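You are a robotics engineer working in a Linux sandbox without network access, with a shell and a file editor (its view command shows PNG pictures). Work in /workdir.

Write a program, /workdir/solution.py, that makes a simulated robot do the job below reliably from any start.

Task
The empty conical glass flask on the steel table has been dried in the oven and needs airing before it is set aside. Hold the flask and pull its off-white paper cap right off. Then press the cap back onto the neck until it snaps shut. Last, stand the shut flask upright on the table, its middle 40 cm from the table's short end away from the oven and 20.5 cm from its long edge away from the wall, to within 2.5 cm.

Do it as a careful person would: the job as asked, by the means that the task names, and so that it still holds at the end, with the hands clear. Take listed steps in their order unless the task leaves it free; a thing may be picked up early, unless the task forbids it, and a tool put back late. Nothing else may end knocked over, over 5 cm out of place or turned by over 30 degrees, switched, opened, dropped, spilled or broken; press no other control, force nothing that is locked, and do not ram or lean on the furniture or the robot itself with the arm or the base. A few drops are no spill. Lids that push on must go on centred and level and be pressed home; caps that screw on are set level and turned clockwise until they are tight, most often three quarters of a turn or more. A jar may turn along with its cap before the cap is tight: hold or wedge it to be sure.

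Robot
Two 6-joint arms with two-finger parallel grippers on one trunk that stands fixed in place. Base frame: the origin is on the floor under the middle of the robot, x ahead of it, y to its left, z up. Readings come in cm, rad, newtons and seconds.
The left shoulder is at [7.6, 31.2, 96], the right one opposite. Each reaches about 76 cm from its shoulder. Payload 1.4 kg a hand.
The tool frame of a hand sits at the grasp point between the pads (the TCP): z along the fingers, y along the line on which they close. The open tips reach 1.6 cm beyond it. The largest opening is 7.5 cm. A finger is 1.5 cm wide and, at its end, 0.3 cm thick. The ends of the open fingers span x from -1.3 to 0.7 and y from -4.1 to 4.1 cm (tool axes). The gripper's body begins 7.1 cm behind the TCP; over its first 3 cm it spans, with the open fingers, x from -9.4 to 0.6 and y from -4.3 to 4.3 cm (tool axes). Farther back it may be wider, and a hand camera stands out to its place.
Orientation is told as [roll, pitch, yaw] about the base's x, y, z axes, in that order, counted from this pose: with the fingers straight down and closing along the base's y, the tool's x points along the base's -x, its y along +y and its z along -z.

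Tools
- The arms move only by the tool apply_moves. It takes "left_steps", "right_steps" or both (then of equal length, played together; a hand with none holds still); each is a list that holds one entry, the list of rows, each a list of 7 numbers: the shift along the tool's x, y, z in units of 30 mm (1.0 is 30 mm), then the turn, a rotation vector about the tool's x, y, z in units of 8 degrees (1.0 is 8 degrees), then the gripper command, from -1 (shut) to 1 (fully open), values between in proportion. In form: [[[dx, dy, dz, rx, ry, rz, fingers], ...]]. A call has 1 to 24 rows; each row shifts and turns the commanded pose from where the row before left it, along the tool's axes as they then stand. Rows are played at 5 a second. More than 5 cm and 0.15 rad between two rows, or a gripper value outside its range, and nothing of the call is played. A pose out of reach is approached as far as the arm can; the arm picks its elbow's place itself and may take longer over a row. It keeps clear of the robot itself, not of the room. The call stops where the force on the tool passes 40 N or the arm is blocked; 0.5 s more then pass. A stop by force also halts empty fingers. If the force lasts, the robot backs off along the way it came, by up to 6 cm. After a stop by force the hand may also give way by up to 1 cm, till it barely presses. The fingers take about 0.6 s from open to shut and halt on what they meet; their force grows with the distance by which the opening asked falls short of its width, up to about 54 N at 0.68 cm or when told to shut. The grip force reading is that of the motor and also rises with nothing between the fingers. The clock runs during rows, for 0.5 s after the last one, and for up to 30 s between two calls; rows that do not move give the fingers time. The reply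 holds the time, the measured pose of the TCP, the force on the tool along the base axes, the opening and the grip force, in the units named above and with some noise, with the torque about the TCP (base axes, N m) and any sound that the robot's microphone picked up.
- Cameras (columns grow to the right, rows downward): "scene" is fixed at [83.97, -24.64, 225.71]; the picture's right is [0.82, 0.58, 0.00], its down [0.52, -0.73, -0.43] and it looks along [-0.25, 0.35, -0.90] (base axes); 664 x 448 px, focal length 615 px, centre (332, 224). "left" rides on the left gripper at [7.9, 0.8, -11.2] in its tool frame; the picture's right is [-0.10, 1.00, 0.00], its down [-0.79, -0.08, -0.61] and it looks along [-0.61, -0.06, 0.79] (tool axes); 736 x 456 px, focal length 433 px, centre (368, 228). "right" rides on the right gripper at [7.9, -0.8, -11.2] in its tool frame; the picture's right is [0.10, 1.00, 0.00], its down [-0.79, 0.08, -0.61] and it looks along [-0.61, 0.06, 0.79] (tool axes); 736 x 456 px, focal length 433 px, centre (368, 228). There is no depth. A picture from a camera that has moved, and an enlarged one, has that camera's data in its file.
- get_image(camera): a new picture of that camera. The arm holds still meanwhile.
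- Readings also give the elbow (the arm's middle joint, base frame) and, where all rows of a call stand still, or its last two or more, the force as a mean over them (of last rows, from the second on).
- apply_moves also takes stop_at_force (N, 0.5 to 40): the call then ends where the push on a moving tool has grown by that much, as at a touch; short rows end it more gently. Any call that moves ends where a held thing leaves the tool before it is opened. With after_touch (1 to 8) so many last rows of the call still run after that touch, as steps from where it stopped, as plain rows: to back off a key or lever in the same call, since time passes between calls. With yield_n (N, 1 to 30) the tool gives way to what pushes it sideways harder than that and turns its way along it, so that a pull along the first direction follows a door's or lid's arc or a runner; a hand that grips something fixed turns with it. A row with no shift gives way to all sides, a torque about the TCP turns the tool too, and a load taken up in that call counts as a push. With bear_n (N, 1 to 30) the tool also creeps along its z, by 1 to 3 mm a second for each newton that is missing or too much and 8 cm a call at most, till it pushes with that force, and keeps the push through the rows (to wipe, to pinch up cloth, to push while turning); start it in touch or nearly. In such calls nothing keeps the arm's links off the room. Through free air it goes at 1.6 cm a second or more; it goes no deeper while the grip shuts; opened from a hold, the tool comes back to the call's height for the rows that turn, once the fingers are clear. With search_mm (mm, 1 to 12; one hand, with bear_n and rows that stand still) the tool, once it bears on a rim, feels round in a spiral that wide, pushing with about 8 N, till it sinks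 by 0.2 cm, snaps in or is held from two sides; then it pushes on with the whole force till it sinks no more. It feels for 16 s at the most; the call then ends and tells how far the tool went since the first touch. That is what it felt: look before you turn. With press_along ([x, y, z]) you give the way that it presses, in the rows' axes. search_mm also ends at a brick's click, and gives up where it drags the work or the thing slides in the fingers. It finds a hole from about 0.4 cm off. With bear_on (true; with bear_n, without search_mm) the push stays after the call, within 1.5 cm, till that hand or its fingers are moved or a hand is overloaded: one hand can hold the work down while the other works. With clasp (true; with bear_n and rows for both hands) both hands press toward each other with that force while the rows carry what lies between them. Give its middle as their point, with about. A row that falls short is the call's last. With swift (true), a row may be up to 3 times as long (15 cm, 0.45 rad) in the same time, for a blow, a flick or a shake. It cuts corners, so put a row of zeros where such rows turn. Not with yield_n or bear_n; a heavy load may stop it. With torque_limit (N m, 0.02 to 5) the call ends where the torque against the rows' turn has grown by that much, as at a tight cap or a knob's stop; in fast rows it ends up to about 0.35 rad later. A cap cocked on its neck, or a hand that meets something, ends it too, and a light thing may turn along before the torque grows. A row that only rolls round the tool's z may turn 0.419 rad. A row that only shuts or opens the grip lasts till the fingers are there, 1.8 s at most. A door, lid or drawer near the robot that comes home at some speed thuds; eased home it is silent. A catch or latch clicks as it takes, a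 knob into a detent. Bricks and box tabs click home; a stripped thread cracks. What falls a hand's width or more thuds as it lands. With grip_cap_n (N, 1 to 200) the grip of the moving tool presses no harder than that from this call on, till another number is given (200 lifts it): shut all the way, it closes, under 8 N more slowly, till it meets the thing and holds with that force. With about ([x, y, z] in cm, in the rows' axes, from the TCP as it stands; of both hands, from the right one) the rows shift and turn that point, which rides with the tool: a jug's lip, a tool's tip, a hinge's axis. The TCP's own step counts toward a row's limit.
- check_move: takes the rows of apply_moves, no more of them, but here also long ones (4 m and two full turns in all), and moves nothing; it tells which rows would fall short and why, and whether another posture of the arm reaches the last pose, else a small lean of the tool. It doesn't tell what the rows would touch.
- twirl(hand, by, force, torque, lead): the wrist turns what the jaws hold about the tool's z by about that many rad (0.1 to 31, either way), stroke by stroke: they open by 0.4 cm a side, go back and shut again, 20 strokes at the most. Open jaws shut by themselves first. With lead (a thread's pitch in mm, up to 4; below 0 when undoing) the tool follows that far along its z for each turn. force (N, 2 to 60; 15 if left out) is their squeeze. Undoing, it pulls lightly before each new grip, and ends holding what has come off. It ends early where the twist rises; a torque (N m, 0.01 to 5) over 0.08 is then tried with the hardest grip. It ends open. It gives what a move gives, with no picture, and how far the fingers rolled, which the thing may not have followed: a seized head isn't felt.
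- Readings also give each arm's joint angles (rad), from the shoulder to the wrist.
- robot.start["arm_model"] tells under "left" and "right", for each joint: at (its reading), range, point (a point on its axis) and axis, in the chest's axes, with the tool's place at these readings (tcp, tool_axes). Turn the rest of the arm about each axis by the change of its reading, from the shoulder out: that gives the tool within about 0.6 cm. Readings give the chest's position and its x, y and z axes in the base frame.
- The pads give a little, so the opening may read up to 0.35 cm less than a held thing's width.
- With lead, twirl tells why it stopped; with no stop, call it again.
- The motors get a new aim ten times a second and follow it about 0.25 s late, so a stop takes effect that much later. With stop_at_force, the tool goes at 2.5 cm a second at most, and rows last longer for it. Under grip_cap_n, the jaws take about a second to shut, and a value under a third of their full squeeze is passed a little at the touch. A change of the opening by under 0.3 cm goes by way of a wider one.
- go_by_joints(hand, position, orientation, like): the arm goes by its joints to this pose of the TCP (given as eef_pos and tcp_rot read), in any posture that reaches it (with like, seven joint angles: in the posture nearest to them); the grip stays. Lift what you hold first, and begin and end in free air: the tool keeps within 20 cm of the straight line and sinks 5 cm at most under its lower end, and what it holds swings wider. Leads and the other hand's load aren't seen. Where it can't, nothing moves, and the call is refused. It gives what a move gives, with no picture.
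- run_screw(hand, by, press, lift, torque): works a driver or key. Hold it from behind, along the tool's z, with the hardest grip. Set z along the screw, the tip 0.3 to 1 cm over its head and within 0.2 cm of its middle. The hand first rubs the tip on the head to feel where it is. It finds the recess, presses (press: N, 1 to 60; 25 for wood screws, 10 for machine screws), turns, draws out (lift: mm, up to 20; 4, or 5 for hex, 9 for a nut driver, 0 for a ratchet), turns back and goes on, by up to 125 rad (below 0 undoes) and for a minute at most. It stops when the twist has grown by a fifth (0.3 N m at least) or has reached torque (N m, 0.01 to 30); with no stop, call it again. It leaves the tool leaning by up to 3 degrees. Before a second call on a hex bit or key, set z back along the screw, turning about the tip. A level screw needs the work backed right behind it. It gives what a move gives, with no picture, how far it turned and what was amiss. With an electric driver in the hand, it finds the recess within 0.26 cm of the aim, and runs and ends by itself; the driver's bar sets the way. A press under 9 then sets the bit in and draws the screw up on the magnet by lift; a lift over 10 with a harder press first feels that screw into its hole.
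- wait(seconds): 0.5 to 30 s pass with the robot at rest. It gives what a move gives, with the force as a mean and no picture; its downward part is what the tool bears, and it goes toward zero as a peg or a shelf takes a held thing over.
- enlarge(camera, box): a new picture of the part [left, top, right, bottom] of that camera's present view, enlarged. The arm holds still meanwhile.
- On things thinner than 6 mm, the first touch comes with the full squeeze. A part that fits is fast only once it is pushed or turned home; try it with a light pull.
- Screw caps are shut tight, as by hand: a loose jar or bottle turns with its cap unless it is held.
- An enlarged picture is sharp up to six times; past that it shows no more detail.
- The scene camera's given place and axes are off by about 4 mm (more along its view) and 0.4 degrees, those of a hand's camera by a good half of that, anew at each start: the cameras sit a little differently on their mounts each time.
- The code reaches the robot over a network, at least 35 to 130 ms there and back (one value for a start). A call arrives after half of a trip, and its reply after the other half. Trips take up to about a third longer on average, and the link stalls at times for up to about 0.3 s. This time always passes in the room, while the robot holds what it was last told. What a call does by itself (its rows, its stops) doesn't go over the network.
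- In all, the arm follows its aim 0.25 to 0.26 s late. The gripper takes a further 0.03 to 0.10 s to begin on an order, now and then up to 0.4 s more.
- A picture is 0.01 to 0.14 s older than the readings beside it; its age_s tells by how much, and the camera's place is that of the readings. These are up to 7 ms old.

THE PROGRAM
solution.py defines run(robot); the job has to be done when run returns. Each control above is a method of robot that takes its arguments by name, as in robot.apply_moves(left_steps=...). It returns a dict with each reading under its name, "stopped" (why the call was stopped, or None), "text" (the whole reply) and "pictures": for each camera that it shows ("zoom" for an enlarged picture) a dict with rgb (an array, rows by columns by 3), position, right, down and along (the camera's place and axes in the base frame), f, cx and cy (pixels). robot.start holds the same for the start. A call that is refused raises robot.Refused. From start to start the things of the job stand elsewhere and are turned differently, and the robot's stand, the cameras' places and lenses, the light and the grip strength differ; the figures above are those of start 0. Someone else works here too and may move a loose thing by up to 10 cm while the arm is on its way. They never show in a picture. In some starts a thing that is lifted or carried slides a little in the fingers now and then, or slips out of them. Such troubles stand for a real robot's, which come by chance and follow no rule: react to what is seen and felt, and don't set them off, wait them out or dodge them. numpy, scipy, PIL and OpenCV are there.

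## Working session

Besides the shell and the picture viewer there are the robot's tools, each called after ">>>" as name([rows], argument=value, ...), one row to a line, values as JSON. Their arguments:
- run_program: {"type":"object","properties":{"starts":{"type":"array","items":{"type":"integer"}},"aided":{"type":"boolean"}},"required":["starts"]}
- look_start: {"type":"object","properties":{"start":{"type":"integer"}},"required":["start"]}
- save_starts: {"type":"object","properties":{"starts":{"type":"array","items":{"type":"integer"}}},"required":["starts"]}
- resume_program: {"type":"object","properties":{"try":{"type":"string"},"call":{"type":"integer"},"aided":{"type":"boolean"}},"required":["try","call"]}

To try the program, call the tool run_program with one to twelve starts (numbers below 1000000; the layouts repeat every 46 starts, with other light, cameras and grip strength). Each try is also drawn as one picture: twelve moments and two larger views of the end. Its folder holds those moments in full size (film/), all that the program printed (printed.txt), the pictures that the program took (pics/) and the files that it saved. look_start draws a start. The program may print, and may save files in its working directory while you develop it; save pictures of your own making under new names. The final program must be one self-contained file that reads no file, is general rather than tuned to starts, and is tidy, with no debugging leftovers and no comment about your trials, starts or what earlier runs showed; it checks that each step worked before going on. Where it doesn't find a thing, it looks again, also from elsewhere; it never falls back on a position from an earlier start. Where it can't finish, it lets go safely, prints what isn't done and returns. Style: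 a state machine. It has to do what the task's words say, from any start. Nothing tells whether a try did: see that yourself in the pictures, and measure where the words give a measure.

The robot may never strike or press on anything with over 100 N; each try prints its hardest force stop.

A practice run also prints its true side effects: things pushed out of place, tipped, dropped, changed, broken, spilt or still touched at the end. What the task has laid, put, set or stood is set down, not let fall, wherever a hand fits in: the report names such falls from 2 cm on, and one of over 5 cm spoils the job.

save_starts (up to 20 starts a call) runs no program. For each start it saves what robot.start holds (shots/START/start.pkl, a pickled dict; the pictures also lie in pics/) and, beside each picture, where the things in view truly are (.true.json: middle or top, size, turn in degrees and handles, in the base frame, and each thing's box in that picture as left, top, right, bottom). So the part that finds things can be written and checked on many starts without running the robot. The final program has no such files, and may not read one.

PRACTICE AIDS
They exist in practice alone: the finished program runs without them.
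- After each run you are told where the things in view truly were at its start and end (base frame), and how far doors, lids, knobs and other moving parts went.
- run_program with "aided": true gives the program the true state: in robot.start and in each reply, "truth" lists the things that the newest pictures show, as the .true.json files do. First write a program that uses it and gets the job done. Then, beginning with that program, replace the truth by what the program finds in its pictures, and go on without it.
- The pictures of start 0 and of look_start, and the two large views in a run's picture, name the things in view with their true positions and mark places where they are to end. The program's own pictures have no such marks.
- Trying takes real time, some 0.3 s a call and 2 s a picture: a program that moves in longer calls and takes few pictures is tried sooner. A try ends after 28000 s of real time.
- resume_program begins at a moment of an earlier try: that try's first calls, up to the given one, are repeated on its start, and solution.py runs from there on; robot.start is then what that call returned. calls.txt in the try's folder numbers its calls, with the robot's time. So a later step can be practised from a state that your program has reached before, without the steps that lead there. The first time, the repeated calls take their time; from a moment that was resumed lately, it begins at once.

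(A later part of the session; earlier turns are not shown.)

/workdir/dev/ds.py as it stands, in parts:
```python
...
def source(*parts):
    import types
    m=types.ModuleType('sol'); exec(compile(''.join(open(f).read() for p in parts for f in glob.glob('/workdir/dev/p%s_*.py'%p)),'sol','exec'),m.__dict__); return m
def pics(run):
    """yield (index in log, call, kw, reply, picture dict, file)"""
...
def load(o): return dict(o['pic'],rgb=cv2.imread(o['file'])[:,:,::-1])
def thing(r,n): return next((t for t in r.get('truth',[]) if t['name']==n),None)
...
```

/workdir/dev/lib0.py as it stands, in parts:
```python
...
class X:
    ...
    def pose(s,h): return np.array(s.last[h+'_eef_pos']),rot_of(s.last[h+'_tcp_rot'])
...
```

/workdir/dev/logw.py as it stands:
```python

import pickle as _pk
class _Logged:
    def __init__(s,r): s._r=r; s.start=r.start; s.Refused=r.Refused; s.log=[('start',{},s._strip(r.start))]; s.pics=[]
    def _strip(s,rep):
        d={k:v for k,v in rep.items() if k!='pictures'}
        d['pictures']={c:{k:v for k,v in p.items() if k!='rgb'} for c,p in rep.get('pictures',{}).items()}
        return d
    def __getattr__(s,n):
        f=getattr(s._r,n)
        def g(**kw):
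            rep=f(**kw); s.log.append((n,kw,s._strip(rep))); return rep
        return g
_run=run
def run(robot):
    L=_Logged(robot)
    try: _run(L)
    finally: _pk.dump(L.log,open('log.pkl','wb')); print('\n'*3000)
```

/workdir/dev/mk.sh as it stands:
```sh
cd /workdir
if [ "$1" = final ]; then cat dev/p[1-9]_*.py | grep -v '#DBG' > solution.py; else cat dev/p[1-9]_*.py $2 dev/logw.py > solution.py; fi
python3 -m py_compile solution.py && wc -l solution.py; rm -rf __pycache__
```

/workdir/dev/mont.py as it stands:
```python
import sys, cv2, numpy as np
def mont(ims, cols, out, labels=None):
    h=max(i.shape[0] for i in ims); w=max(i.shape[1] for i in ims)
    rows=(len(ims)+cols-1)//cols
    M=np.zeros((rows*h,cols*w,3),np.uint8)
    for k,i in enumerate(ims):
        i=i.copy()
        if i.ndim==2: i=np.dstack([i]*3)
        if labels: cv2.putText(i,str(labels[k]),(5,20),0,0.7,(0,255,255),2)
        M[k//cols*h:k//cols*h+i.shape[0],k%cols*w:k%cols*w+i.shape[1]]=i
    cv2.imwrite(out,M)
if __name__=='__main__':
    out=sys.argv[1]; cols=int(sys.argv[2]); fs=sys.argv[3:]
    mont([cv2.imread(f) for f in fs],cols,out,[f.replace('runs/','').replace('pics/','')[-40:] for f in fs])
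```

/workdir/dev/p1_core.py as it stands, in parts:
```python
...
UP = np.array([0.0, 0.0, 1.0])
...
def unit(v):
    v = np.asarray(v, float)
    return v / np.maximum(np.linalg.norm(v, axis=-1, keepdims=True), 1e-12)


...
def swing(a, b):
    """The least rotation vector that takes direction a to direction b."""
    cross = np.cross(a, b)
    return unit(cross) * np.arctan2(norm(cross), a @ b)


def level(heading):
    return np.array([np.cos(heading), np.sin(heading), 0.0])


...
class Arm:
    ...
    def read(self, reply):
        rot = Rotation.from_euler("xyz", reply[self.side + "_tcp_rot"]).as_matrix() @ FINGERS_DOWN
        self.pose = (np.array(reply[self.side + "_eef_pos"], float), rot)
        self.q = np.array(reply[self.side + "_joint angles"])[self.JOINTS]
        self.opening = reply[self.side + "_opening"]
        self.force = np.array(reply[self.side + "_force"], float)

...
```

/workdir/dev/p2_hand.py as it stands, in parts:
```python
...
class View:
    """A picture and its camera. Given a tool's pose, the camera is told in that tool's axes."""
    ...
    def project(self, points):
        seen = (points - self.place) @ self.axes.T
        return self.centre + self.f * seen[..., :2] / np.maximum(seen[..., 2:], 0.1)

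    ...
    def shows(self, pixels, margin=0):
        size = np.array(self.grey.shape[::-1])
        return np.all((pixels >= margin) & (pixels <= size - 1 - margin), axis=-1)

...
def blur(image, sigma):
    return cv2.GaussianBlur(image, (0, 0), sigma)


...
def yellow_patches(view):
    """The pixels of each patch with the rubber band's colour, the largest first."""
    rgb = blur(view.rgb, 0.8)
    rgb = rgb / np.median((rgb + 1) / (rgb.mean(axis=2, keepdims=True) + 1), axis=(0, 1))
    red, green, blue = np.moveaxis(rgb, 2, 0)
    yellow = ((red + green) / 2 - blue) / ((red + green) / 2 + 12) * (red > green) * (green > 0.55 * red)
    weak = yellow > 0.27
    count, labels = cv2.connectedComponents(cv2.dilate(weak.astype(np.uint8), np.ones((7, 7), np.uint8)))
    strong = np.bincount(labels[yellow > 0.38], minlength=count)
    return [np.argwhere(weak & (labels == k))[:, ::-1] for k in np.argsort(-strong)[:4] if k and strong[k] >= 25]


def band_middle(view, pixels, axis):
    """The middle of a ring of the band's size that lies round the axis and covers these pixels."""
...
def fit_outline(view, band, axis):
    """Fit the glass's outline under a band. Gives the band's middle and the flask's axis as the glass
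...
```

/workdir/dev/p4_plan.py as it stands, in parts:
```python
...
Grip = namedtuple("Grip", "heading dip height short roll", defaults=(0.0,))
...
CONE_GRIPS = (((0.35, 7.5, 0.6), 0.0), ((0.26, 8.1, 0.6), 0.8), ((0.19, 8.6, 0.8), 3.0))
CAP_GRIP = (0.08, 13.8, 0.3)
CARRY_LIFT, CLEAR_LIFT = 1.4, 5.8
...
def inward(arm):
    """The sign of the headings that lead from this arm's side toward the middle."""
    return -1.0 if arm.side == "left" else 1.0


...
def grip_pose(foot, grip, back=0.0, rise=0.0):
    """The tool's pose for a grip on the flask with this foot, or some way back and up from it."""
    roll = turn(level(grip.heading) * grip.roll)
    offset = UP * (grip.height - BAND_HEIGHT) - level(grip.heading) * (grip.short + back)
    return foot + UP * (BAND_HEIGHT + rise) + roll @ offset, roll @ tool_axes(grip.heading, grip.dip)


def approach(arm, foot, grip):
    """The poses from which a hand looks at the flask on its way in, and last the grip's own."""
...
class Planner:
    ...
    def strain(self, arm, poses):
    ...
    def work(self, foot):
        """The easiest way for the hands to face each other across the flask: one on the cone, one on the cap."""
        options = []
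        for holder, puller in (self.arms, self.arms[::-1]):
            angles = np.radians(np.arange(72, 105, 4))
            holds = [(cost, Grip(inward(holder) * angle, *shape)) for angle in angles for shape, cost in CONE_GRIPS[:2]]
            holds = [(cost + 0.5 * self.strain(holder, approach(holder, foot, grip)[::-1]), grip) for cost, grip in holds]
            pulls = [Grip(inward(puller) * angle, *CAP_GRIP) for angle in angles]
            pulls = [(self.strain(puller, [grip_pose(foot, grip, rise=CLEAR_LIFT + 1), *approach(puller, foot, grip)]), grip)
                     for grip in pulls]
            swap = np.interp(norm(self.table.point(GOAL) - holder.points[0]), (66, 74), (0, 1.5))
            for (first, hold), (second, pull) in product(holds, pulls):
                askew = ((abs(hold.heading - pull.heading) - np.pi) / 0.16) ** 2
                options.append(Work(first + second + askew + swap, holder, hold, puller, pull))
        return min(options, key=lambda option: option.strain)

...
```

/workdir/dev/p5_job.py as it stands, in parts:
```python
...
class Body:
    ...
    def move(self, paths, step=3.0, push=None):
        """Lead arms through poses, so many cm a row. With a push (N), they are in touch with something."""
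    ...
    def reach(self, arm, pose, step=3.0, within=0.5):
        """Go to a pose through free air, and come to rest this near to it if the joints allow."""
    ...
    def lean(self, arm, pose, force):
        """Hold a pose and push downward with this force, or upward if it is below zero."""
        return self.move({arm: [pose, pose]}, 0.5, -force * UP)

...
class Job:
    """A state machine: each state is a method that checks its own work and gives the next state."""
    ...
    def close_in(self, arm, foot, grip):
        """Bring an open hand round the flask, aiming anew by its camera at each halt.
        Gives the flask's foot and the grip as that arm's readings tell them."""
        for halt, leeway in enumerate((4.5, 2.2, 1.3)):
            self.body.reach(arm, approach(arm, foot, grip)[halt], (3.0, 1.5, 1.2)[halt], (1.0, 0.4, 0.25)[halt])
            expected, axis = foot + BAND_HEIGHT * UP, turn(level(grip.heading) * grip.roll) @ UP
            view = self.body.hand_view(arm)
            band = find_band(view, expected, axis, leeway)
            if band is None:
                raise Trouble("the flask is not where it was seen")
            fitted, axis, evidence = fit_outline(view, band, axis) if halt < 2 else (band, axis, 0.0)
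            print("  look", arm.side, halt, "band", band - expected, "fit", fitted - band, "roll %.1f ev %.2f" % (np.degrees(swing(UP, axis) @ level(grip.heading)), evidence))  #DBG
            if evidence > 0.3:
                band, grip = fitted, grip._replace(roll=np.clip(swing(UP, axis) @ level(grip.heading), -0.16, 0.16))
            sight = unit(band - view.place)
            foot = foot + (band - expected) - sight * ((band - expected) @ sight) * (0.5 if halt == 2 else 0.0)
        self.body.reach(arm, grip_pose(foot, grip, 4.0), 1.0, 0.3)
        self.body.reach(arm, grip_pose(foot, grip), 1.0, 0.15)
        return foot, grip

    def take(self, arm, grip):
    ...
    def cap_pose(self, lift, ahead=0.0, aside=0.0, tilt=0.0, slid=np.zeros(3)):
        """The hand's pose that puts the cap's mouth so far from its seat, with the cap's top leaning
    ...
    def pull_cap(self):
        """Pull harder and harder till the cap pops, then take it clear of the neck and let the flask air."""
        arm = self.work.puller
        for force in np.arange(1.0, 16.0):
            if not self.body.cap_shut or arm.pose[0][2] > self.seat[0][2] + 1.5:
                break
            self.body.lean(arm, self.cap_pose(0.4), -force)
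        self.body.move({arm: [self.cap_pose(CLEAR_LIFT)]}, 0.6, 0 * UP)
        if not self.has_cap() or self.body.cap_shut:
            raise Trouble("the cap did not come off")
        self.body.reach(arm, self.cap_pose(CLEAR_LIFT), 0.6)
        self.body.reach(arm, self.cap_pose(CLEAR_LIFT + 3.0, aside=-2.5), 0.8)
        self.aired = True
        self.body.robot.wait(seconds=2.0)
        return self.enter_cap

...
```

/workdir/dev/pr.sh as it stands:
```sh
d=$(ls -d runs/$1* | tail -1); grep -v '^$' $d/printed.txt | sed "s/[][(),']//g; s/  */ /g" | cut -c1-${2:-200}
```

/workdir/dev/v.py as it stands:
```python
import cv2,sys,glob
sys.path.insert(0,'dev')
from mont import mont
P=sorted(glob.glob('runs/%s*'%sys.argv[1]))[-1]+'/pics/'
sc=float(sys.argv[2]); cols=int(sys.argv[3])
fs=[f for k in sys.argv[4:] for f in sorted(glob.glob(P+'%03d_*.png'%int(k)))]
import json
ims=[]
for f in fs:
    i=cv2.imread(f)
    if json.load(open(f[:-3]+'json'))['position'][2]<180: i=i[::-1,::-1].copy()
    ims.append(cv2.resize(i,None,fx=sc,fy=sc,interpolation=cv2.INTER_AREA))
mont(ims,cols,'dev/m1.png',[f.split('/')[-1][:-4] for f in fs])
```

View /workdir/dev/m2.png

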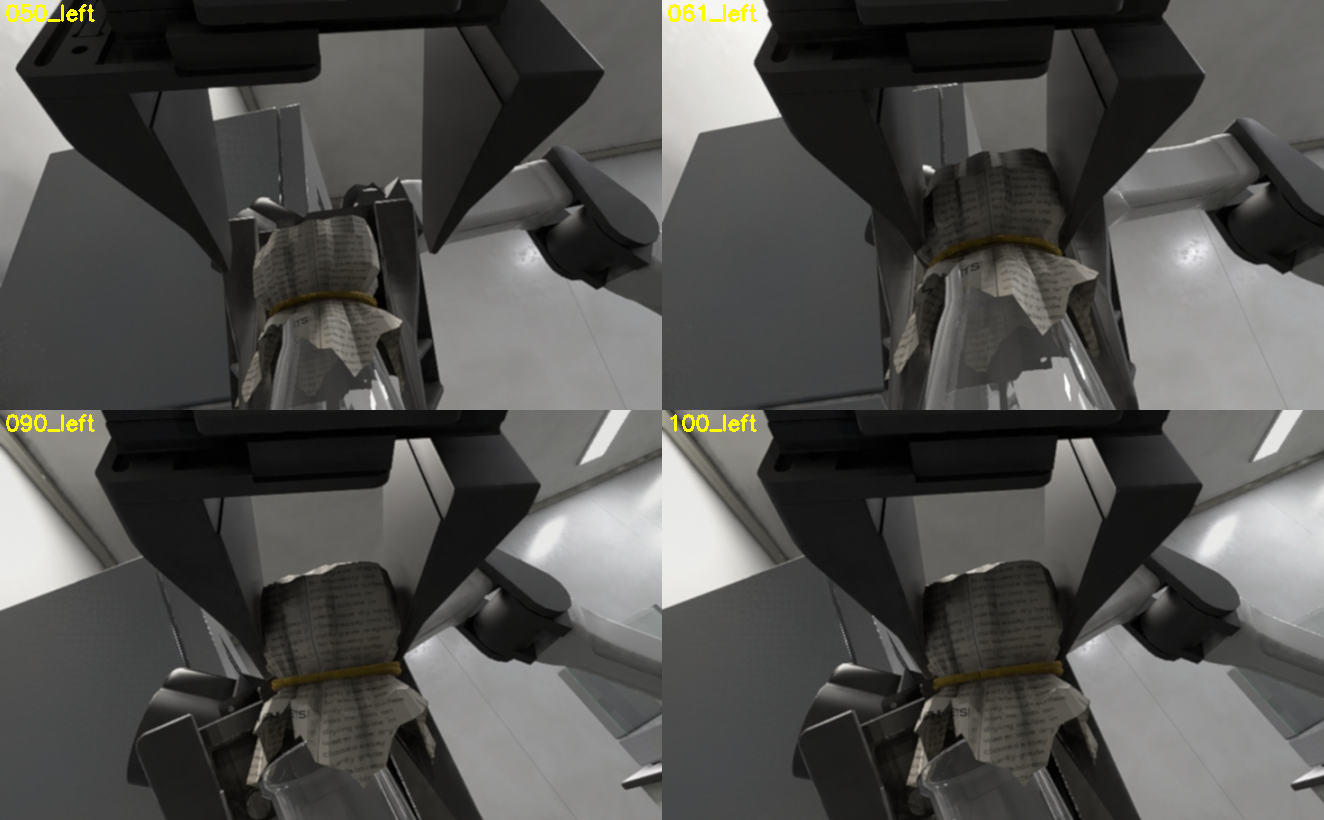

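View /workdir/dev/m1.png

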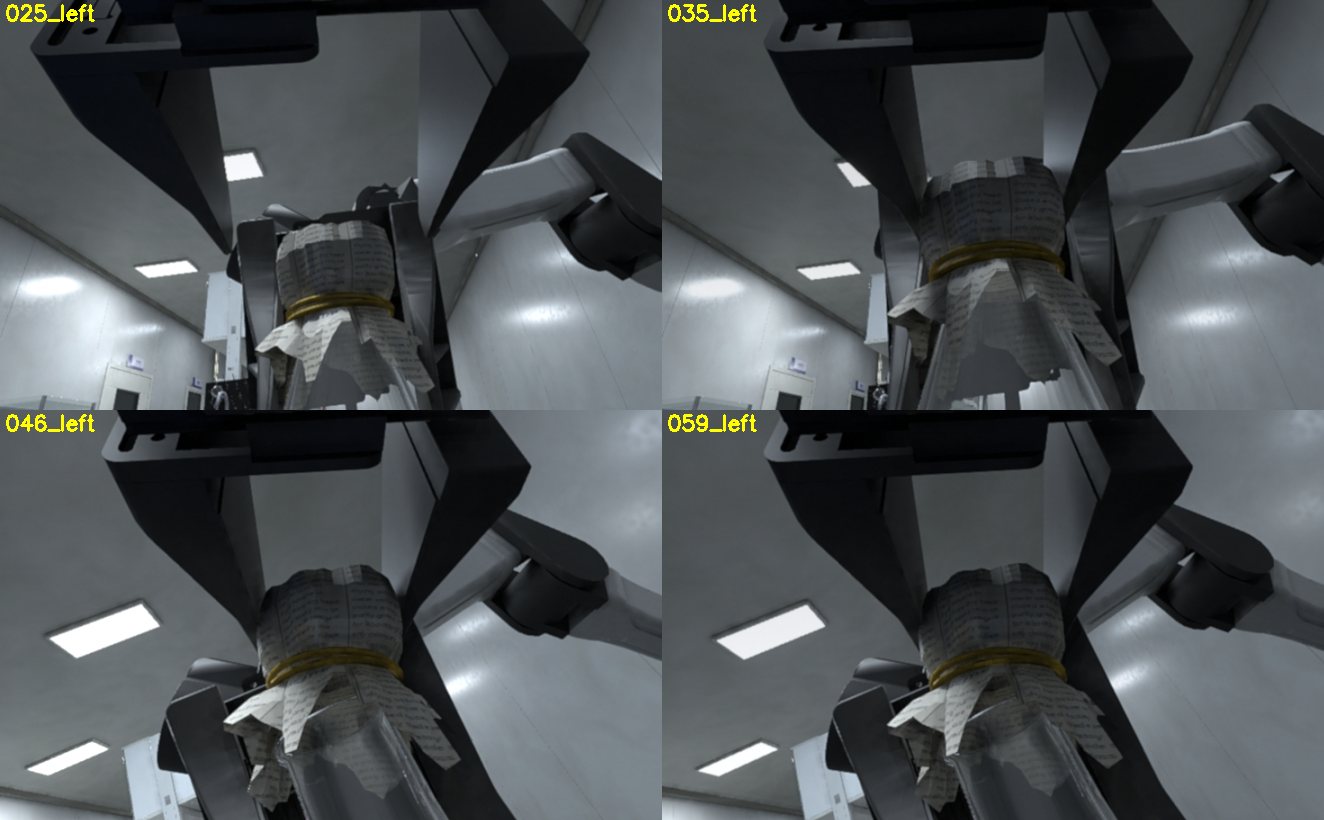

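```bash
cd /workdir && cat > /tmp/a.py <<'E'
import sys; sys.path.insert(0,'dev')
from ds import *
L,P=pics('016_start40')
for i in range(52,92):
    n,kw,r=L[i]
    if n=='apply_moves' or n=='wait':
        print(i,r['t'],len(kw.get('left_steps',[[]])[0]),np.array(r['left_eef_pos']),np.degrees(r['left_tcp_rot']).round(0),np.array(r['left_joint angles'])[[0,1,3,4,5,6]],r['left_opening'],r['left_force'],np.array(r['right_eef_pos']),r.get('heard',''))
    else:
        c=thing(r,'paper cover'); f=thing(r,'conical flask'); print(i,n,c and (c['centre'],c['tilt']),f and (f['centre'],f['tilt']))
print(L[0][2]['arm_model']['left'])
E
python3 /tmp/a.py
```

```text
52 71.5 2 [ 52.36   2.13 104.23] [  51.  -83. -132.] [ 0.27  0.46  1.69 -0.41  0.45 -0.25] 4.59 [3.4, 0.5, -3.1] [51.81  2.31 98.02] pop
53 74.1 10 [ 52.57   1.87 109.91] [  54.  -83. -134.] [ 0.27  0.42  1.53 -0.21  0.45 -0.25] 4.59 [-0.2, -0.1, -2.2] [51.81  2.32 98.02] 
54 75.0 1 [ 52.52   1.93 110.01] [  54.  -83. -135.] [ 0.27  0.42  1.53 -0.21  0.45 -0.25] 4.59 [-4.4, 0.8, -2.7] [51.8   2.32 98.02] 
55 76.6 5 [ 50.     1.35 113.03] [  59.  -83. -138.] [ 0.3   0.31  1.56 -0.16  0.48 -0.23] 4.59 [4.9, -1.1, 0.8] [51.8   2.32 98.02] 
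56 77.5 1 [ 49.88   1.55 112.85] [  54.  -83. -134.] [ 0.3   0.31  1.56 -0.15  0.47 -0.23] 4.59 [3.5, -1.3, 1.3] [51.8   2.32 98.02] 
57 80.1 0 [ 49.88   1.55 112.84] [  54.  -83. -134.] [ 0.3   0.31  1.56 -0.15  0.47 -0.23] 4.59 [2.5, -0.9, -0.3] [51.79  2.33 98.02] 
58 82.9 11 [ 49.46   1.33 112.32] [  87.  -61. -170.] [ 0.31  0.27  1.71 -0.34  0.43 -0.56] 4.59 [1.5, 0.7, 6.0] [51.87  2.19 98.01] 
59 84.7 5 [ 49.57   1.42 112.18] [  88.  -60. -171.] [ 0.3   0.27  1.73 -0.38  0.43 -0.57] 4.59 [-5.5, 3.4, 6.0] [51.96  2.11 98.  ] 
60 86.3 5 [ 49.55   1.38 112.13] [  88.  -59. -171.] [ 0.31  0.27  1.73 -0.38  0.43 -0.58] 4.59 [-2.2, 2.7, 10.7] [51.98  2.1  97.99] 
61 88.0 5 [ 49.6    1.44 112.05] [  88.  -59. -171.] [ 0.3   0.27  1.74 -0.4   0.43 -0.58] 4.59 [-4.4, 3.3, 12.5] [51.99  2.08 97.99] 
62 92.6 20 [ 51.16   1.48 111.87] [  69.  -82. -153.] [ 0.28  0.39  1.51 -0.21  0.39 -0.24] 4.59 [-10.3, 1.2, 7.9] [52.    2.07 98.  ] 
63 95.3 10 [ 49.7    1.33 112.1 ] [  88.  -59. -171.] [ 0.31  0.27  1.74 -0.4   0.45 -0.58] 4.6 [-2.2, 3.4, 11.2] [52.01  2.06 98.  ] 
64 97.4 5 [ 49.76   1.46 111.99] [  89.  -58. -171.] [ 0.3   0.27  1.75 -0.42  0.44 -0.59] 4.6 [-7.0, 3.6, 12.6] [52.02  2.04 97.99] 
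65 99.2 5 [ 49.79   1.45 112.04] [  89.  -58. -171.] [ 0.3   0.27  1.74 -0.41  0.43 -0.59] 4.6 [-4.0, 2.8, 12.0] [52.03  2.02 97.99] 
66 100.8 5 [ 49.78   1.42 111.96] [  89.  -58. -171.] [ 0.3   0.28  1.75 -0.42  0.43 -0.59] 4.6 [-7.4, 3.7, 10.7] [52.04  2.02 98.  ] 
67 105.6 20 [ 52.91   2.42 108.19] [  27.  -84. -107.] [ 0.26  0.44  1.54 -0.18  0.46 -0.25] 4.47 [-6.3, 1.7, 2.1] [52.07  1.98 98.02] 
68 108.9 13 [ 51.33   2.07 108.5 ] [  82.  -62. -161.] [ 0.3   0.31  1.77 -0.38  0.52 -0.6 ] 4.47 [4.0, 0.3, 7.5] [52.08  1.99 98.02] 
69 109.9 2 [ 51.24   2.04 108.56] [  82.  -62. -161.] [ 0.3   0.31  1.76 -0.37  0.52 -0.6 ] 4.47 [0.6, 1.0, 4.0] [52.07  2.   98.02] 
70 111.0 2 [ 51.18   2.03 108.57] [  81.  -63. -160.] [ 0.3   0.31  1.76 -0.35  0.51 -0.59] 4.47 [0.0, 0.8, 2.0] [52.06  2.01 98.03] 
71 112.0 2 [ 50.73   1.92 108.4 ] [  80.  -65. -160.] [ 0.3   0.31  1.75 -0.33  0.49 -0.58] 4.47 [3.3, 0.4, 2.9] [52.06  2.01 98.03] 
72 116.2 18 [ 50.67   1.93 108.  ] [  83.  -64. -168.] [ 0.28  0.35  1.73 -0.37  0.39 -0.58] 4.47 [-8.9, 3.7, 8.0] [52.13  1.96 97.99] 
73 get_image ([50.6, 2.3, 107.2], 28) ([52.7, 2.2, 97.1], 0)
74 119.8 14 [ 52.07   1.99 108.  ] [  68.  -82. -151.] [ 0.27  0.43  1.61 -0.34  0.4  -0.25] 4.47 [-6.4, 1.7, 8.8] [52.15  1.96 98.  ] 
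75 121.1 3 [ 52.16   1.89 108.29] [  36.  -84. -117.] [ 0.27  0.43  1.57 -0.22  0.44 -0.24] 4.47 [1.2, -0.5, -1.3] [52.12  2.01 98.01] 
76 124.1 12 [ 50.35   1.9  108.18] [  79.  -65. -160.] [ 0.3   0.31  1.76 -0.31  0.48 -0.59] 4.47 [1.7, 0.7, 2.9] [52.1   2.01 98.03] 
77 125.0 1 [ 50.34   1.94 108.18] [  78.  -65. -160.] [ 0.3   0.3   1.76 -0.31  0.48 -0.59] 4.47 [-0.3, 0.6, -0.3] [52.1   2.01 98.03] 
78 125.8 1 [ 50.31   1.95 108.18] [  78.  -65. -160.] [ 0.3   0.3   1.76 -0.31  0.48 -0.58] 4.47 [-1.9, -0.1, 0.5] [52.09  2.02 98.03] 
79 126.7 1 [ 50.27   2.01 108.19] [  78.  -65. -159.] [ 0.3   0.3   1.76 -0.3   0.48 -0.59] 4.47 [0.4, 0.5, -0.5] [52.09  2.02 98.03] 
80 130.9 18 [ 50.69   1.95 108.04] [  83.  -65. -167.] [ 0.28  0.35  1.74 -0.37  0.41 -0.57] 4.47 [-5.8, 2.3, 6.9] [52.14  1.97 98.03] 
81 get_image ([50.6, 2.3, 107.1], 27) ([52.7, 2.2, 97.1], 0)
82 134.6 14 [ 52.16   2.01 108.08] [  67.  -83. -149.] [ 0.27  0.43  1.61 -0.35  0.41 -0.23] 4.47 [-3.1, 0.9, 6.0] [52.14  1.97 98.03] 
83 135.8 3 [ 52.1    1.84 108.37] [  27.  -84. -108.] [ 0.28  0.42  1.55 -0.2   0.45 -0.24] 4.45 [0.9, 0.4, -4.0] [52.13  1.99 98.03] 
84 139.0 13 [ 50.49   1.74 108.34] [  78.  -66. -159.] [ 0.3   0.31  1.75 -0.31  0.49 -0.57] 4.45 [6.8, -0.6, 1.7] [52.11  2.   98.04] 
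85 139.9 1 [ 50.42   1.77 108.3 ] [  78.  -65. -159.] [ 0.31  0.3   1.75 -0.3   0.49 -0.59] 4.45 [1.3, 1.1, 1.1] [52.11  2.01 98.04] 
86 140.7 1 [ 50.41   1.76 108.32] [  78.  -65. -159.] [ 0.31  0.3   1.75 -0.3   0.5  -0.59] 4.45 [0.8, 1.3, -1.4] [52.11  2.   98.04] 
87 141.6 1 [ 50.41   1.75 108.34] [  78.  -65. -159.] [ 0.31  0.3   1.75 -0.31  0.5  -0.58] 4.45 [-0.7, 1.8, -1.1] [52.1   2.   98.04] 
88 145.8 18 [ 50.87   1.57 108.21] [  83.  -65. -167.] [ 0.29  0.36  1.72 -0.38  0.41 -0.56] 4.45 [-2.3, 3.0, 7.0] [52.16  1.93 98.04] 
89 get_image ([50.9, 2.1, 107.2], 26) ([52.7, 2.2, 97.1], 0)
90 149.4 14 [ 52.23   1.67 108.14] [  68.  -83. -151.] [ 0.27  0.44  1.59 -0.34  0.4  -0.23] 4.45 [0.4, 0.3, 5.5] [52.16  1.94 98.03] 
91 150.7 3 [ 51.86   1.79 108.79] [  35.  -84. -117.] [ 0.27  0.42  1.55 -0.21  0.43 -0.24] 4.45 [0.3, -0.6, -3.6] [52.15  1.96 98.04] 
{'at': [-0.00384, 0.46548, 0.0, 1.62473, 1.04598, 1.57568, -0.00524], 'range': [[-2.58309, 3.01942], [-1.53589, 2.05949], [0.0, 0.0], [0.03491, 3.05433], [-1.53589, 1.53589], [0.03491, 3.10669], [-2.05949, 2.05949]], 'point': [[6.0, 30.0, -4.09], [8.0, 30.01, 0.0], [8.0, 30.01, 0.0], [19.85, 30.05, 23.59], [44.1, 30.14, 16.64], [48.09, 30.16, 9.26], [44.16, 30.16, 5.71]], 'axis': [[0.0, 0.0, -1.0], [-0.0038, 1.0, 0.0], [0.0, 0.0, 0.0], [-0.0038, 1.0, 0.0], [-0.0038, 1.0, 0.0], [1.0, 0.0038, 0.0055], [-0.0055, -0.0049, 1.0]], 'slides': [False, False, False, False, False, False, False], 'tcp': [39.83, 30.23, -7.41], 'tool_axes': [[-1.0, 0.0014, -0.0054], [0.0014, 1.0, 0.0049], [0.0055, 0.0049, -1.0]]}
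```

```bash
cd /workdir && python3 - <<'E'
import re
p='dev/p4_plan.py'; s=open(p).read()
s=s.replace("CAP_GRIP = (0.08, 13.8, 0.3)","HOLD_GRIP, CAP_GRIP = (0.24, 8.3, 0.9), (0.08, 13.8, 0.3)")
s=s.replace("""            holds = [(cost, Grip(inward(holder) * angle, *shape)) for angle in angles for shape, cost in CONE_GRIPS[:2]]
            holds = [(cost + 0.5 * self.strain(holder, approach(holder, foot, grip)[::-1]), grip) for cost, grip in holds]
""","""            holds = [Grip(inward(holder) * angle, *HOLD_GRIP) for angle in angles]
            holds = [(0.5 * self.strain(holder, approach(holder, foot, grip)[::-1]), grip) for grip in holds]
""")
open(p,'w').write(s)
p='dev/p5_job.py'; s=open(p).read()
s=s.replace("""        self.body.reach(arm, self.cap_pose(CLEAR_LIFT + 3.0, aside=-2.5), 0.8)
""","")
s=s.replace("enumerate((4.5, 2.2, 1.3))","enumerate((4.5, 3.2, 2.0))")
open(p,'w').write(s)
E
cat > dev/x2.py <<'E'

def truth(self):
    T = {t["name"]: t for t in self.body.robot.get_image(camera=self.work.puller.side)["truth"]}
    F, C = T.get("conical flask"), T.get("paper cover")
    return (np.array(C["centre"]) - F["centre"] - [0, 0, 5.6]).round(1).tolist()+[C['tilt'],F['tilt']]+F['centre'][:2] if F and C else None
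def harness(self):
    arm=self.work.puller; R=self.body.robot
    for n,(ahead,aside) in enumerate(((0,0),(.3,0),(0,-.3))):
        self.body.reach(arm,self.cap_pose(4.9,ahead,aside),.6,.1)
        print('HOVER',ahead,aside,truth(self))
        down=(-arm.pose[1].T@UP).tolist(); c0=arm.command; p0=arm.pose
        r=R.apply_moves(**{arm.side+'_steps':[[[0,0,0,0,0,0,-1]]*5]},bear_n=6,search_mm=6,press_along=down)
        print({k:v for k,v in r.items() if not k.startswith(('left_','right_','chest','pict','truth','text'))},r[arm.side+'_force'])
        if n==0: print(r['text'][-500:])
        for a in self.body.arms: a.read(r)
        print('END',truth(self),arm.pose[0]-self.seat[0])
        r=R.apply_moves(**{arm.side+'_steps':[[[0,0,0,0,0,0,-1]]*2]}); arm.read(r); print('still',arm.pose[0]-self.seat[0],r[arm.side+'_force'])
        arm.command=(c0[0]+arm.pose[0]-p0[0],c0[1])
        for f in (1.5,3,5,8):
            self.body.lean(arm,self.cap_pose(.4),-f)
            if arm.pose[0][2]>self.seat[0][2]+1: break
        self.body.move({arm:[self.cap_pose(5.8)]},.7,0*UP)
Job.enter_cap=harness
Job.recover=lambda self:None
E
sh dev/mk.sh dev dev/x2.py
```

```text
1023 solution.py
```

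>>> run_program(starts=[11,37], aided=true)

```text
start 11: the program ran to its end; ended at 40 s after 34 calls; force stops 0; side effects: clean flask is still touched; clean flask/cap is still touched; picture: runs/017_start11/film.png
truly, at the start (base frame, cm): conical flask middle [54.5, -2.6, 97.1], turned -131.0 degrees; prep table top top [90.0, 12.4, 90.0], turned 0.0 degrees; sample box lid middle [65.0, 19.3, 94.1], turned -180.0 degrees; sample box middle [65.0, 19.3, 92.3], turned -180.0 degrees; petri dish middle [40.0, 0.0, 90.7], turned -180.0 degrees; paper cover middle [54.5, -2.6, 102.7], turned -131.0 degrees; oven flex middle [88.3, 42.7, 104.2]
truly, at the end (base frame, cm): conical flask middle [54.3, -2.7, 97.2], turned -131.0 degrees; prep table top top [90.0, 12.4, 90.0], turned 0.0 degrees; paper cover middle [54.3, -2.7, 102.9], turned -129.0 degrees; petri dish middle [40.0, 0.0, 90.7], turned -180.0 degrees; sample box lid middle [65.0, 19.3, 94.1], turned -180.0 degrees; sample box middle [65.0, 19.3, 92.3], turned -180.0 degrees

start 37: the program ran to its end; ended at 10 s after 6 calls; force stops 0; side effects: none; picture: runs/017_start37/film.png
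truly, at the start (base frame, cm): conical flask middle [53.7, 1.6, 97.1], turned 107.0 degrees; prep table top top [90.0, 12.4, 90.0], turned 0.0 degrees; sample box lid middle [65.0, 24.1, 94.1], turned -180.0 degrees; sample box middle [65.0, 24.1, 92.3], turned -180.0 degrees; paper cover middle [53.7, 1.6, 102.7], turned 107.0 degrees; petri dish middle [40.0, 0.0, 90.7], turned -180.0 degrees; oven flex middle [88.3, 42.7, 104.2]
truly, at the end (base frame, cm): conical flask middle [53.7, 1.6, 97.1], turned 107.0 degrees; prep table top top [90.0, 12.4, 90.0], turned 0.0 degrees; paper cover middle [53.7, 1.6, 102.7], turned 107.0 degrees; petri dish middle [40.0, 0.0, 90.7], turned -180.0 degrees; sample box lid middle [65.0, 24.1, 94.1], turned -180.0 degrees; sample box middle [65.0, 24.1, 92.3], turned -180.0 degrees
```

```bash
cd /workdir && sh dev/pr.sh 017_start11 400; sh dev/pr.sh 017_start37; ls runs/017_start37/pics; python3 dev/v.py 017_start37 1 2 4 6
```

```text
STATE unfold
STATE survey
flask 53.6 -2.47 90. 24.77 14.43
STATE decide
work 2.5610945818167363 right 92. -84. 13.75 53.6 -2.47 90. 
STATE hold_flask
 look right 0 band 2.03 1.16 -1. fit -0.86 -1.37 0.16 roll 2.9 ev 0.76
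 look right 1 band 0.04 1.01 0.61 fit -0.18 -0.91 -0.24 roll 2.9 ev 0.66
 look right 2 band 0.11 1.13 0.6 fit 0. 0. 0. roll 2.9 ev 0.00
 took right 4.77 54.77 -2.02 89.85 2.852349744958823
 ! 18.7 None pop 
STATE grip_cap
 look left 0 band 0.92 -1.64 0.61 fit -0.35 0.68 0.06 roll -1.1 ev 0.54
 look left 1 band -0.03 0.9 0. fit 0.16 -0.29 0.04 roll -1.3 ev 0.57
 look left 2 band -0.29 0.36 -0.12 fit 0. 0. 0. roll -1.3 ev 0.00
 ! 34.7 None snap 
 cap 4.59 54.01 -2.65 90.66 -1.260009058426691 0.08 -0.01 0.28 0.34 0.62 1.42 -0.29 0.44 -0.15
 band in hand 2.29 -0.02 0.33
STATE pull_cap
 ! 37.7 None pop 
 ! 39.8 stopped in row 8 left hand: the held thing left the tool; the commanded pose is now the measured one None 
Trouble in pull_cap: the cap did not come off
STATE <lambda>
STATE unfold
STATE survey
flask 53.55 2.37 90. 23.94 18.77
STATE decide
work 2.314110513980347 left -88. 88. 13.75 53.55 2.37 90. 
STATE hold_flask
 look left 0 band -2.45 2. -1.15 fit 0.48 -0.88 -0.21 roll 1.4 ev 0.51
Trouble in hold_flask: the flask is not where it was seen
STATE <lambda>
000_left.json
000_left.png
000_right.json
000_right.png
000_scene.json
000_scene.png
002_scene.json
002_scene.png
004_left.json
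004_left.png
007_left.json
007_left.png
```

View /workdir/dev/m1.png

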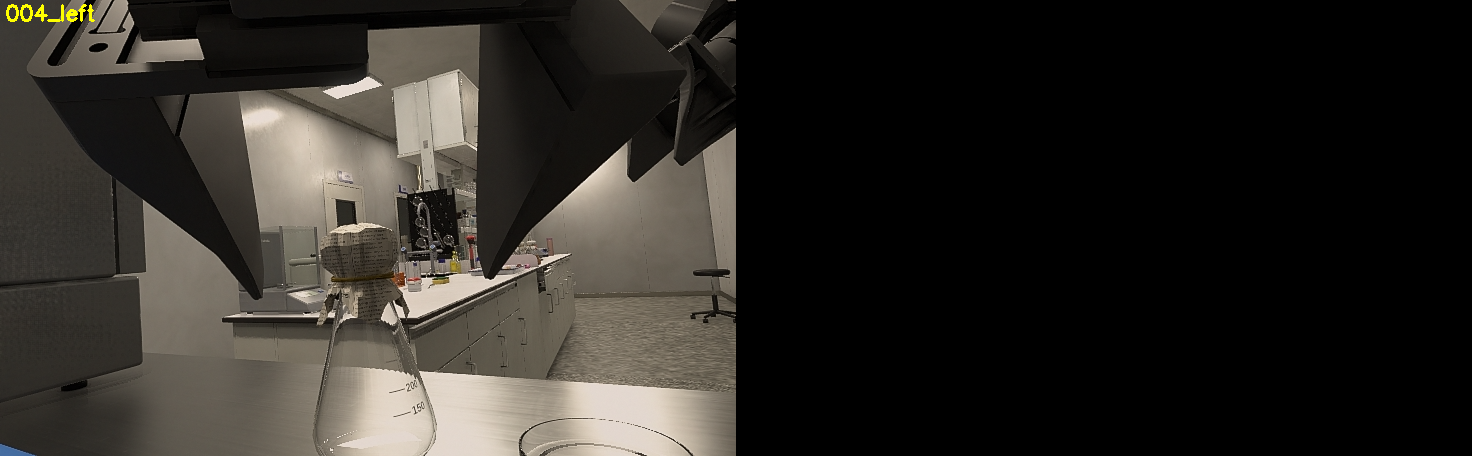

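```bash
cd /workdir && cat > /tmp/a.py <<'E'
import sys; sys.path.insert(0,'dev')
from ds import *
S=source(1,2)
L,P=pics('017_start37')
ims=[]
for o in P[1:]:
    v=S.View(load(o)); im=np.ascontiguousarray(v.rgb[:,:,::-1].astype(np.uint8)); im2=im.copy()
    for k,px in enumerate(S.yellow_patches(v)):
        im2[px[:,1],px[:,0]]=[(0,0,255),(0,255,0),(255,0,0),(255,0,255)][k]; print(k,len(px),S.band_middle(v,px,S.UP))
    ims+=[cv2.resize(i[::-1,::-1][130:400,220:520],None,fx=2,fy=2) for i in (im,im2)]
mont(ims,2,'dev/m1.png')
E
python3 /tmp/a.py
```

```text
0 397 [ 51.1    4.37 100.9 ]
1 204 None
0 459 [ 53.84   0.96 101.43]
1 170 None
```

View /workdir/dev/m1.png

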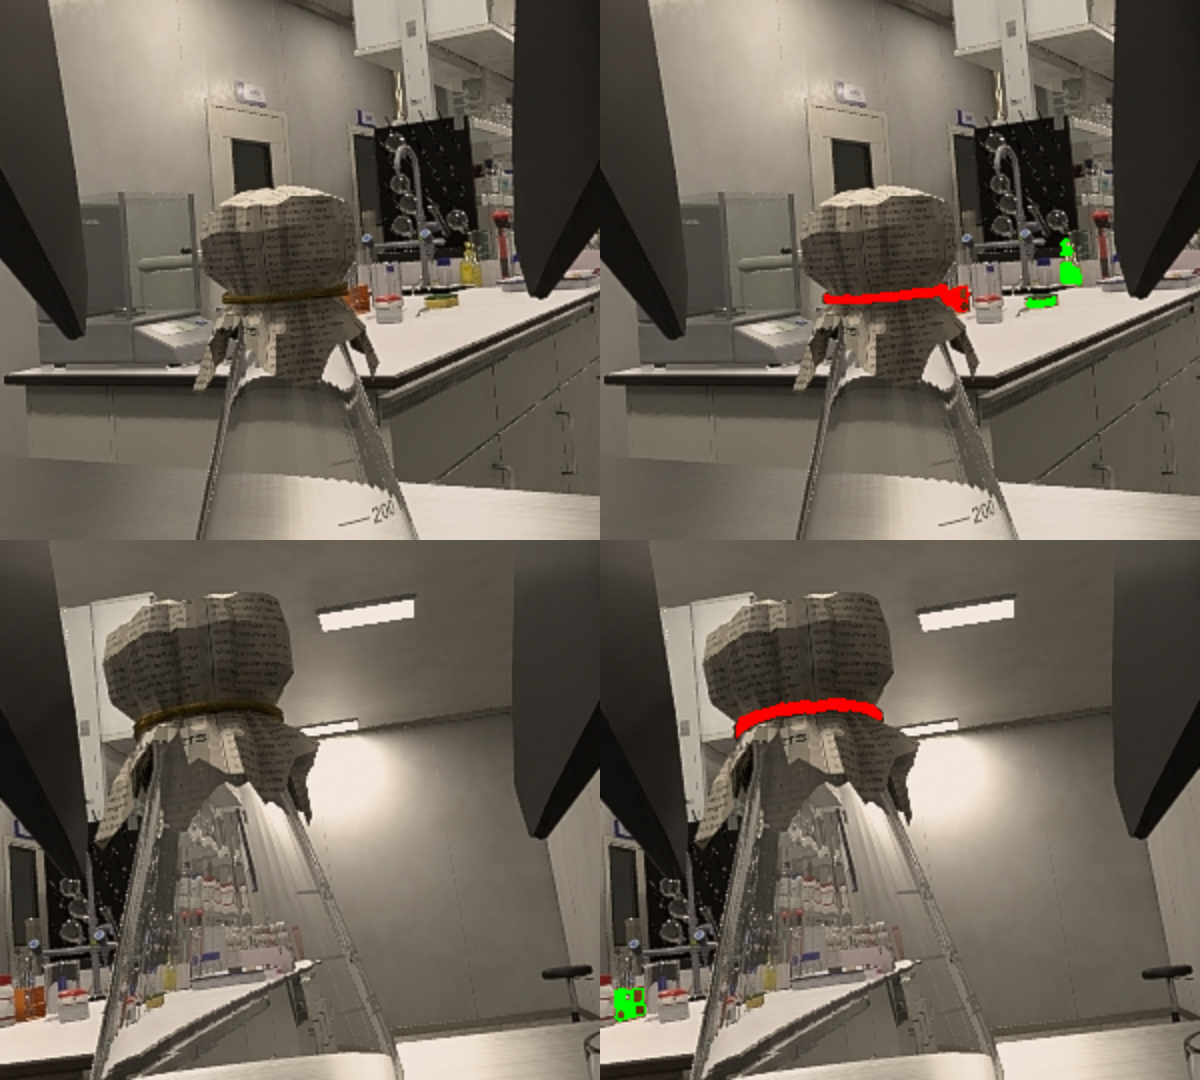

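```bash
cd /workdir && cat > /tmp/a.py <<'E'
import sys; sys.path.insert(0,'dev')
from ds import *
S=source(1,2)
for run in sorted(os.listdir('runs')):
    if not os.path.exists('runs/%s/log.pkl'%run): continue
    L,P=pics(run); out=[]
    for o in [o for o in P if o['cam']!='scene'][:7]:
        v=S.View(load(o)); rgb=S.blur(v.rgb,.8); rgb = rgb / np.median((rgb + 1) / (rgb.mean(axis=2, keepdims=True) + 1), axis=(0, 1))
        for k,px in enumerate(S.yellow_patches(v)[:2]):
            c=rgb[px[:,1],px[:,0]]; h=(c[:,1]-c[:,2])/(c[:,0]-c[:,2])
            out.append('%s%d:%.2f-%.2f'%(o['cam'][0],k,*np.percentile(h,[5,95])))
    print(run,' '.join(out))
E
python3 /tmp/a.py
```

```text
007_start40 l0:0.68-0.73 r0:0.67-0.74 l0:0.68-0.74 r0:0.65-0.74 r0:0.55-0.70 r1:0.67-0.73 l0:0.68-0.74 r0:0.56-0.71 r1:0.65-0.72
008_start40 l0:0.67-0.73 r0:0.67-0.74 l0:0.68-0.74 r0:0.64-0.74 l0:0.68-0.75 r0:0.65-0.74 r0:0.57-0.71
009_start10 
009_start41 
010_start37 l0:0.68-0.76 l1:0.75-0.96 r0:0.67-0.74 l0:0.65-0.75 l1:0.76-0.97 r0:0.68-0.74 l0:0.66-0.76 r0:0.69-0.75 r0:0.67-0.74
011_start37 l0:0.69-0.75 l1:0.74-0.98 r0:0.68-0.74 l0:0.63-0.74 l1:0.77-0.97 r0:0.68-0.74 l0:0.66-0.75 r0:0.69-0.74 r0:0.66-0.74
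012_start37 l0:0.68-0.76 l1:0.75-0.96 r0:0.67-0.74 l0:0.65-0.75 l1:0.76-0.97 r0:0.68-0.74 l0:0.67-0.75 l1:0.76-0.97 r0:0.69-0.74 r0:0.67-0.74
013_start37 l0:0.68-0.75 l1:0.74-0.98 r0:0.68-0.74 l0:0.64-0.74 l1:0.75-0.98 r0:0.68-0.74 l0:0.67-0.75 l1:0.78-0.96 r0:0.68-0.74 r0:0.66-0.73
013_start40 l0:0.68-0.73 r0:0.66-0.75 l0:0.67-0.74 r0:0.65-0.74 l0:0.67-0.74 r0:0.65-0.74 r0:0.61-0.71
013_start7 l0:0.68-0.74 r0:0.68-0.75 l0:0.68-0.74 r0:0.64-0.74 l0:0.68-0.75 r0:0.64-0.75 r0:0.53-0.72
015_start10 l0:0.67-0.72 l0:0.68-0.75 l0:0.65-0.75 r0:0.68-0.75 r0:0.67-0.74 r0:0.65-0.74 l0:0.68-0.74
015_start37 l0:0.34-0.74 l1:0.75-0.97 l0:0.66-0.74 l1:0.32-0.46 l0:0.37-0.75 l1:0.76-0.97 l0:0.66-0.74 l1:0.31-0.44 l0:0.60-0.73 l1:0.75-0.96 r0:0.68-0.73 r0:0.68-0.75
015_start41 l0:0.67-0.73 l0:0.67-0.75 l0:0.65-0.75 l0:0.68-0.74 l0:0.67-0.75 l0:0.63-0.75 l0:0.68-0.74
016_start0 l0:0.68-0.76 l1:0.76-0.97 l0:0.67-0.78 l1:0.32-0.46 l0:0.62-0.76 l1:0.76-0.95 r0:0.68-0.74 r0:0.68-0.74 r0:0.68-0.75 r0:0.69-0.75
016_start11 r0:0.66-0.73 r0:0.68-0.76 r0:0.68-0.78 l0:0.67-0.76 l0:0.68-0.78 l1:0.29-0.44 l0:0.68-0.78 l0:0.68-0.78
016_start37 l0:0.33-0.74 l1:0.76-0.98 l0:0.66-0.74 l1:0.32-0.46 l0:0.34-0.76 l1:0.76-0.97 l0:0.67-0.74 l1:0.33-0.45 l0:0.38-0.75 l1:0.76-0.96 l0:0.64-0.74 l1:0.32-0.45 l0:0.59-0.73 l1:0.75-0.98
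016_start40 l0:0.67-0.72 l0:0.66-0.74 l0:0.67-0.74 r0:0.66-0.75 r0:0.65-0.75 r0:0.63-0.74 l0:0.68-0.74
017_start11 r0:0.65-0.73 r0:0.68-0.76 r0:0.69-0.78 l0:0.68-0.74 l0:0.68-0.76 l1:0.29-0.43 l0:0.68-0.78 l0:0.68-0.78
017_start37 l0:0.33-0.74 l1:0.77-0.96 l0:0.66-0.75 l1:0.30-0.45
```

```bash
cd /workdir && python3 - <<'E'
p='dev/p2_hand.py'; s=open(p).read()
s=s.replace("""    yellow = ((red + green) / 2 - blue) / ((red + green) / 2 + 12) * (red > green) * (green > 0.55 * red)
""","""    hue = (green - blue) / np.maximum(red - blue, 0.1)
    yellow = ((red + green) / 2 - blue) / ((red + green) / 2 + 12) * (hue > 0.52) * (hue < 0.83)
""")
open(p,'w').write(s)
p='dev/p4_plan.py'; s=open(p).read()
s=s.replace("(0.24, 8.3, 0.9)","(0.3, 7.5, 0.7)")
open(p,'w').write(s)
p='dev/p5_job.py'; s=open(p).read()
old=s[s.index("            fitted, axis, evidence = fit_outline"):s.index("        self.body.reach(arm, grip_pose(foot, grip, 4.0)")]
new='''            fitted, axis, evidence = fit_outline(view, band, axis)
            print("  look", arm.side, halt, "band", band - expected, "fit", fitted - band, "roll %.1f ev %.2f" % (np.degrees(swing(UP, axis) @ level(grip.heading)), evidence))  #DBG
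            trust = (0.3, 0.5, 0.0)[halt]
            if evidence > 0.3 and view.shows(view.project(foot + 4.0 * UP)):
                band, trust = fitted, (0.6, 0.9, 0.6)[halt]
                grip = grip._replace(roll=np.clip(swing(UP, axis) @ level(grip.heading), -0.16, 0.16))
            print("      trust", trust)  #DBG
            sight = unit(band - view.place)
            foot = foot + (band - expected) - (1 - trust) * sight * ((band - expected) @ sight)
'''
s=s.replace(old,new)
open(p,'w').write(s)
E
sh dev/mk.sh dev dev/x2.py
```

```text
1027 solution.py
```

>>> run_program(starts=[11,37], aided=true)

```text
start 11: the program ran to its end; ended at 78 s after 45 calls; force stops 0; side effects: clean flask is still touched; clean flask/cap is still touched; picture: runs/018_start11/film.png
truly, at the start (base frame, cm): conical flask middle [54.5, -2.6, 97.1], turned -131.0 degrees; prep table top top [90.0, 12.4, 90.0], turned 0.0 degrees; sample box lid middle [65.0, 19.3, 94.1], turned -180.0 degrees; sample box middle [65.0, 19.3, 92.3], turned -180.0 degrees; petri dish middle [40.0, 0.0, 90.7], turned -180.0 degrees; paper cover middle [54.5, -2.6, 102.7], turned -131.0 degrees; oven flex middle [88.3, 42.7, 104.2]
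truly, at the end (base frame, cm): conical flask middle [54.6, -2.7, 97.1], turned -131.0 degrees; prep table top top [90.0, 12.4, 90.0], turned 0.0 degrees; paper cover middle [55.4, -2.8, 106.9], turned -130.0 degrees; petri dish middle [40.0, 0.0, 90.7], turned -180.0 degrees; sample box lid middle [65.0, 19.3, 94.1], turned -180.0 degrees; sample box middle [65.0, 19.3, 92.3], turned -180.0 degrees

start 37: the program ran to its end; ended at 77 s after 48 calls; force stops 0; side effects: clean flask is still touched; clean flask/cap is still touched; picture: runs/018_start37/film.png
truly, at the start (base frame, cm): conical flask middle [53.7, 1.6, 97.1], turned 107.0 degrees; prep table top top [90.0, 12.4, 90.0], turned 0.0 degrees; sample box lid middle [65.0, 24.1, 94.1], turned -180.0 degrees; sample box middle [65.0, 24.1, 92.3], turned -180.0 degrees; paper cover middle [53.7, 1.6, 102.7], turned 107.0 degrees; petri dish middle [40.0, 0.0, 90.7], turned -180.0 degrees; oven flex middle [88.3, 42.7, 104.2]
truly, at the end (base frame, cm): conical flask middle [53.3, 1.7, 97.1], turned 106.0 degrees; prep table top top [90.0, 12.4, 90.0], turned 0.0 degrees; paper cover middle [54.0, 1.7, 106.9], turned 105.0 degrees; petri dish middle [40.0, 0.0, 90.7], turned -180.0 degrees; sample box lid middle [65.0, 24.1, 94.1], turned -180.0 degrees; sample box middle [65.0, 24.1, 92.3], turned -180.0 degrees
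```

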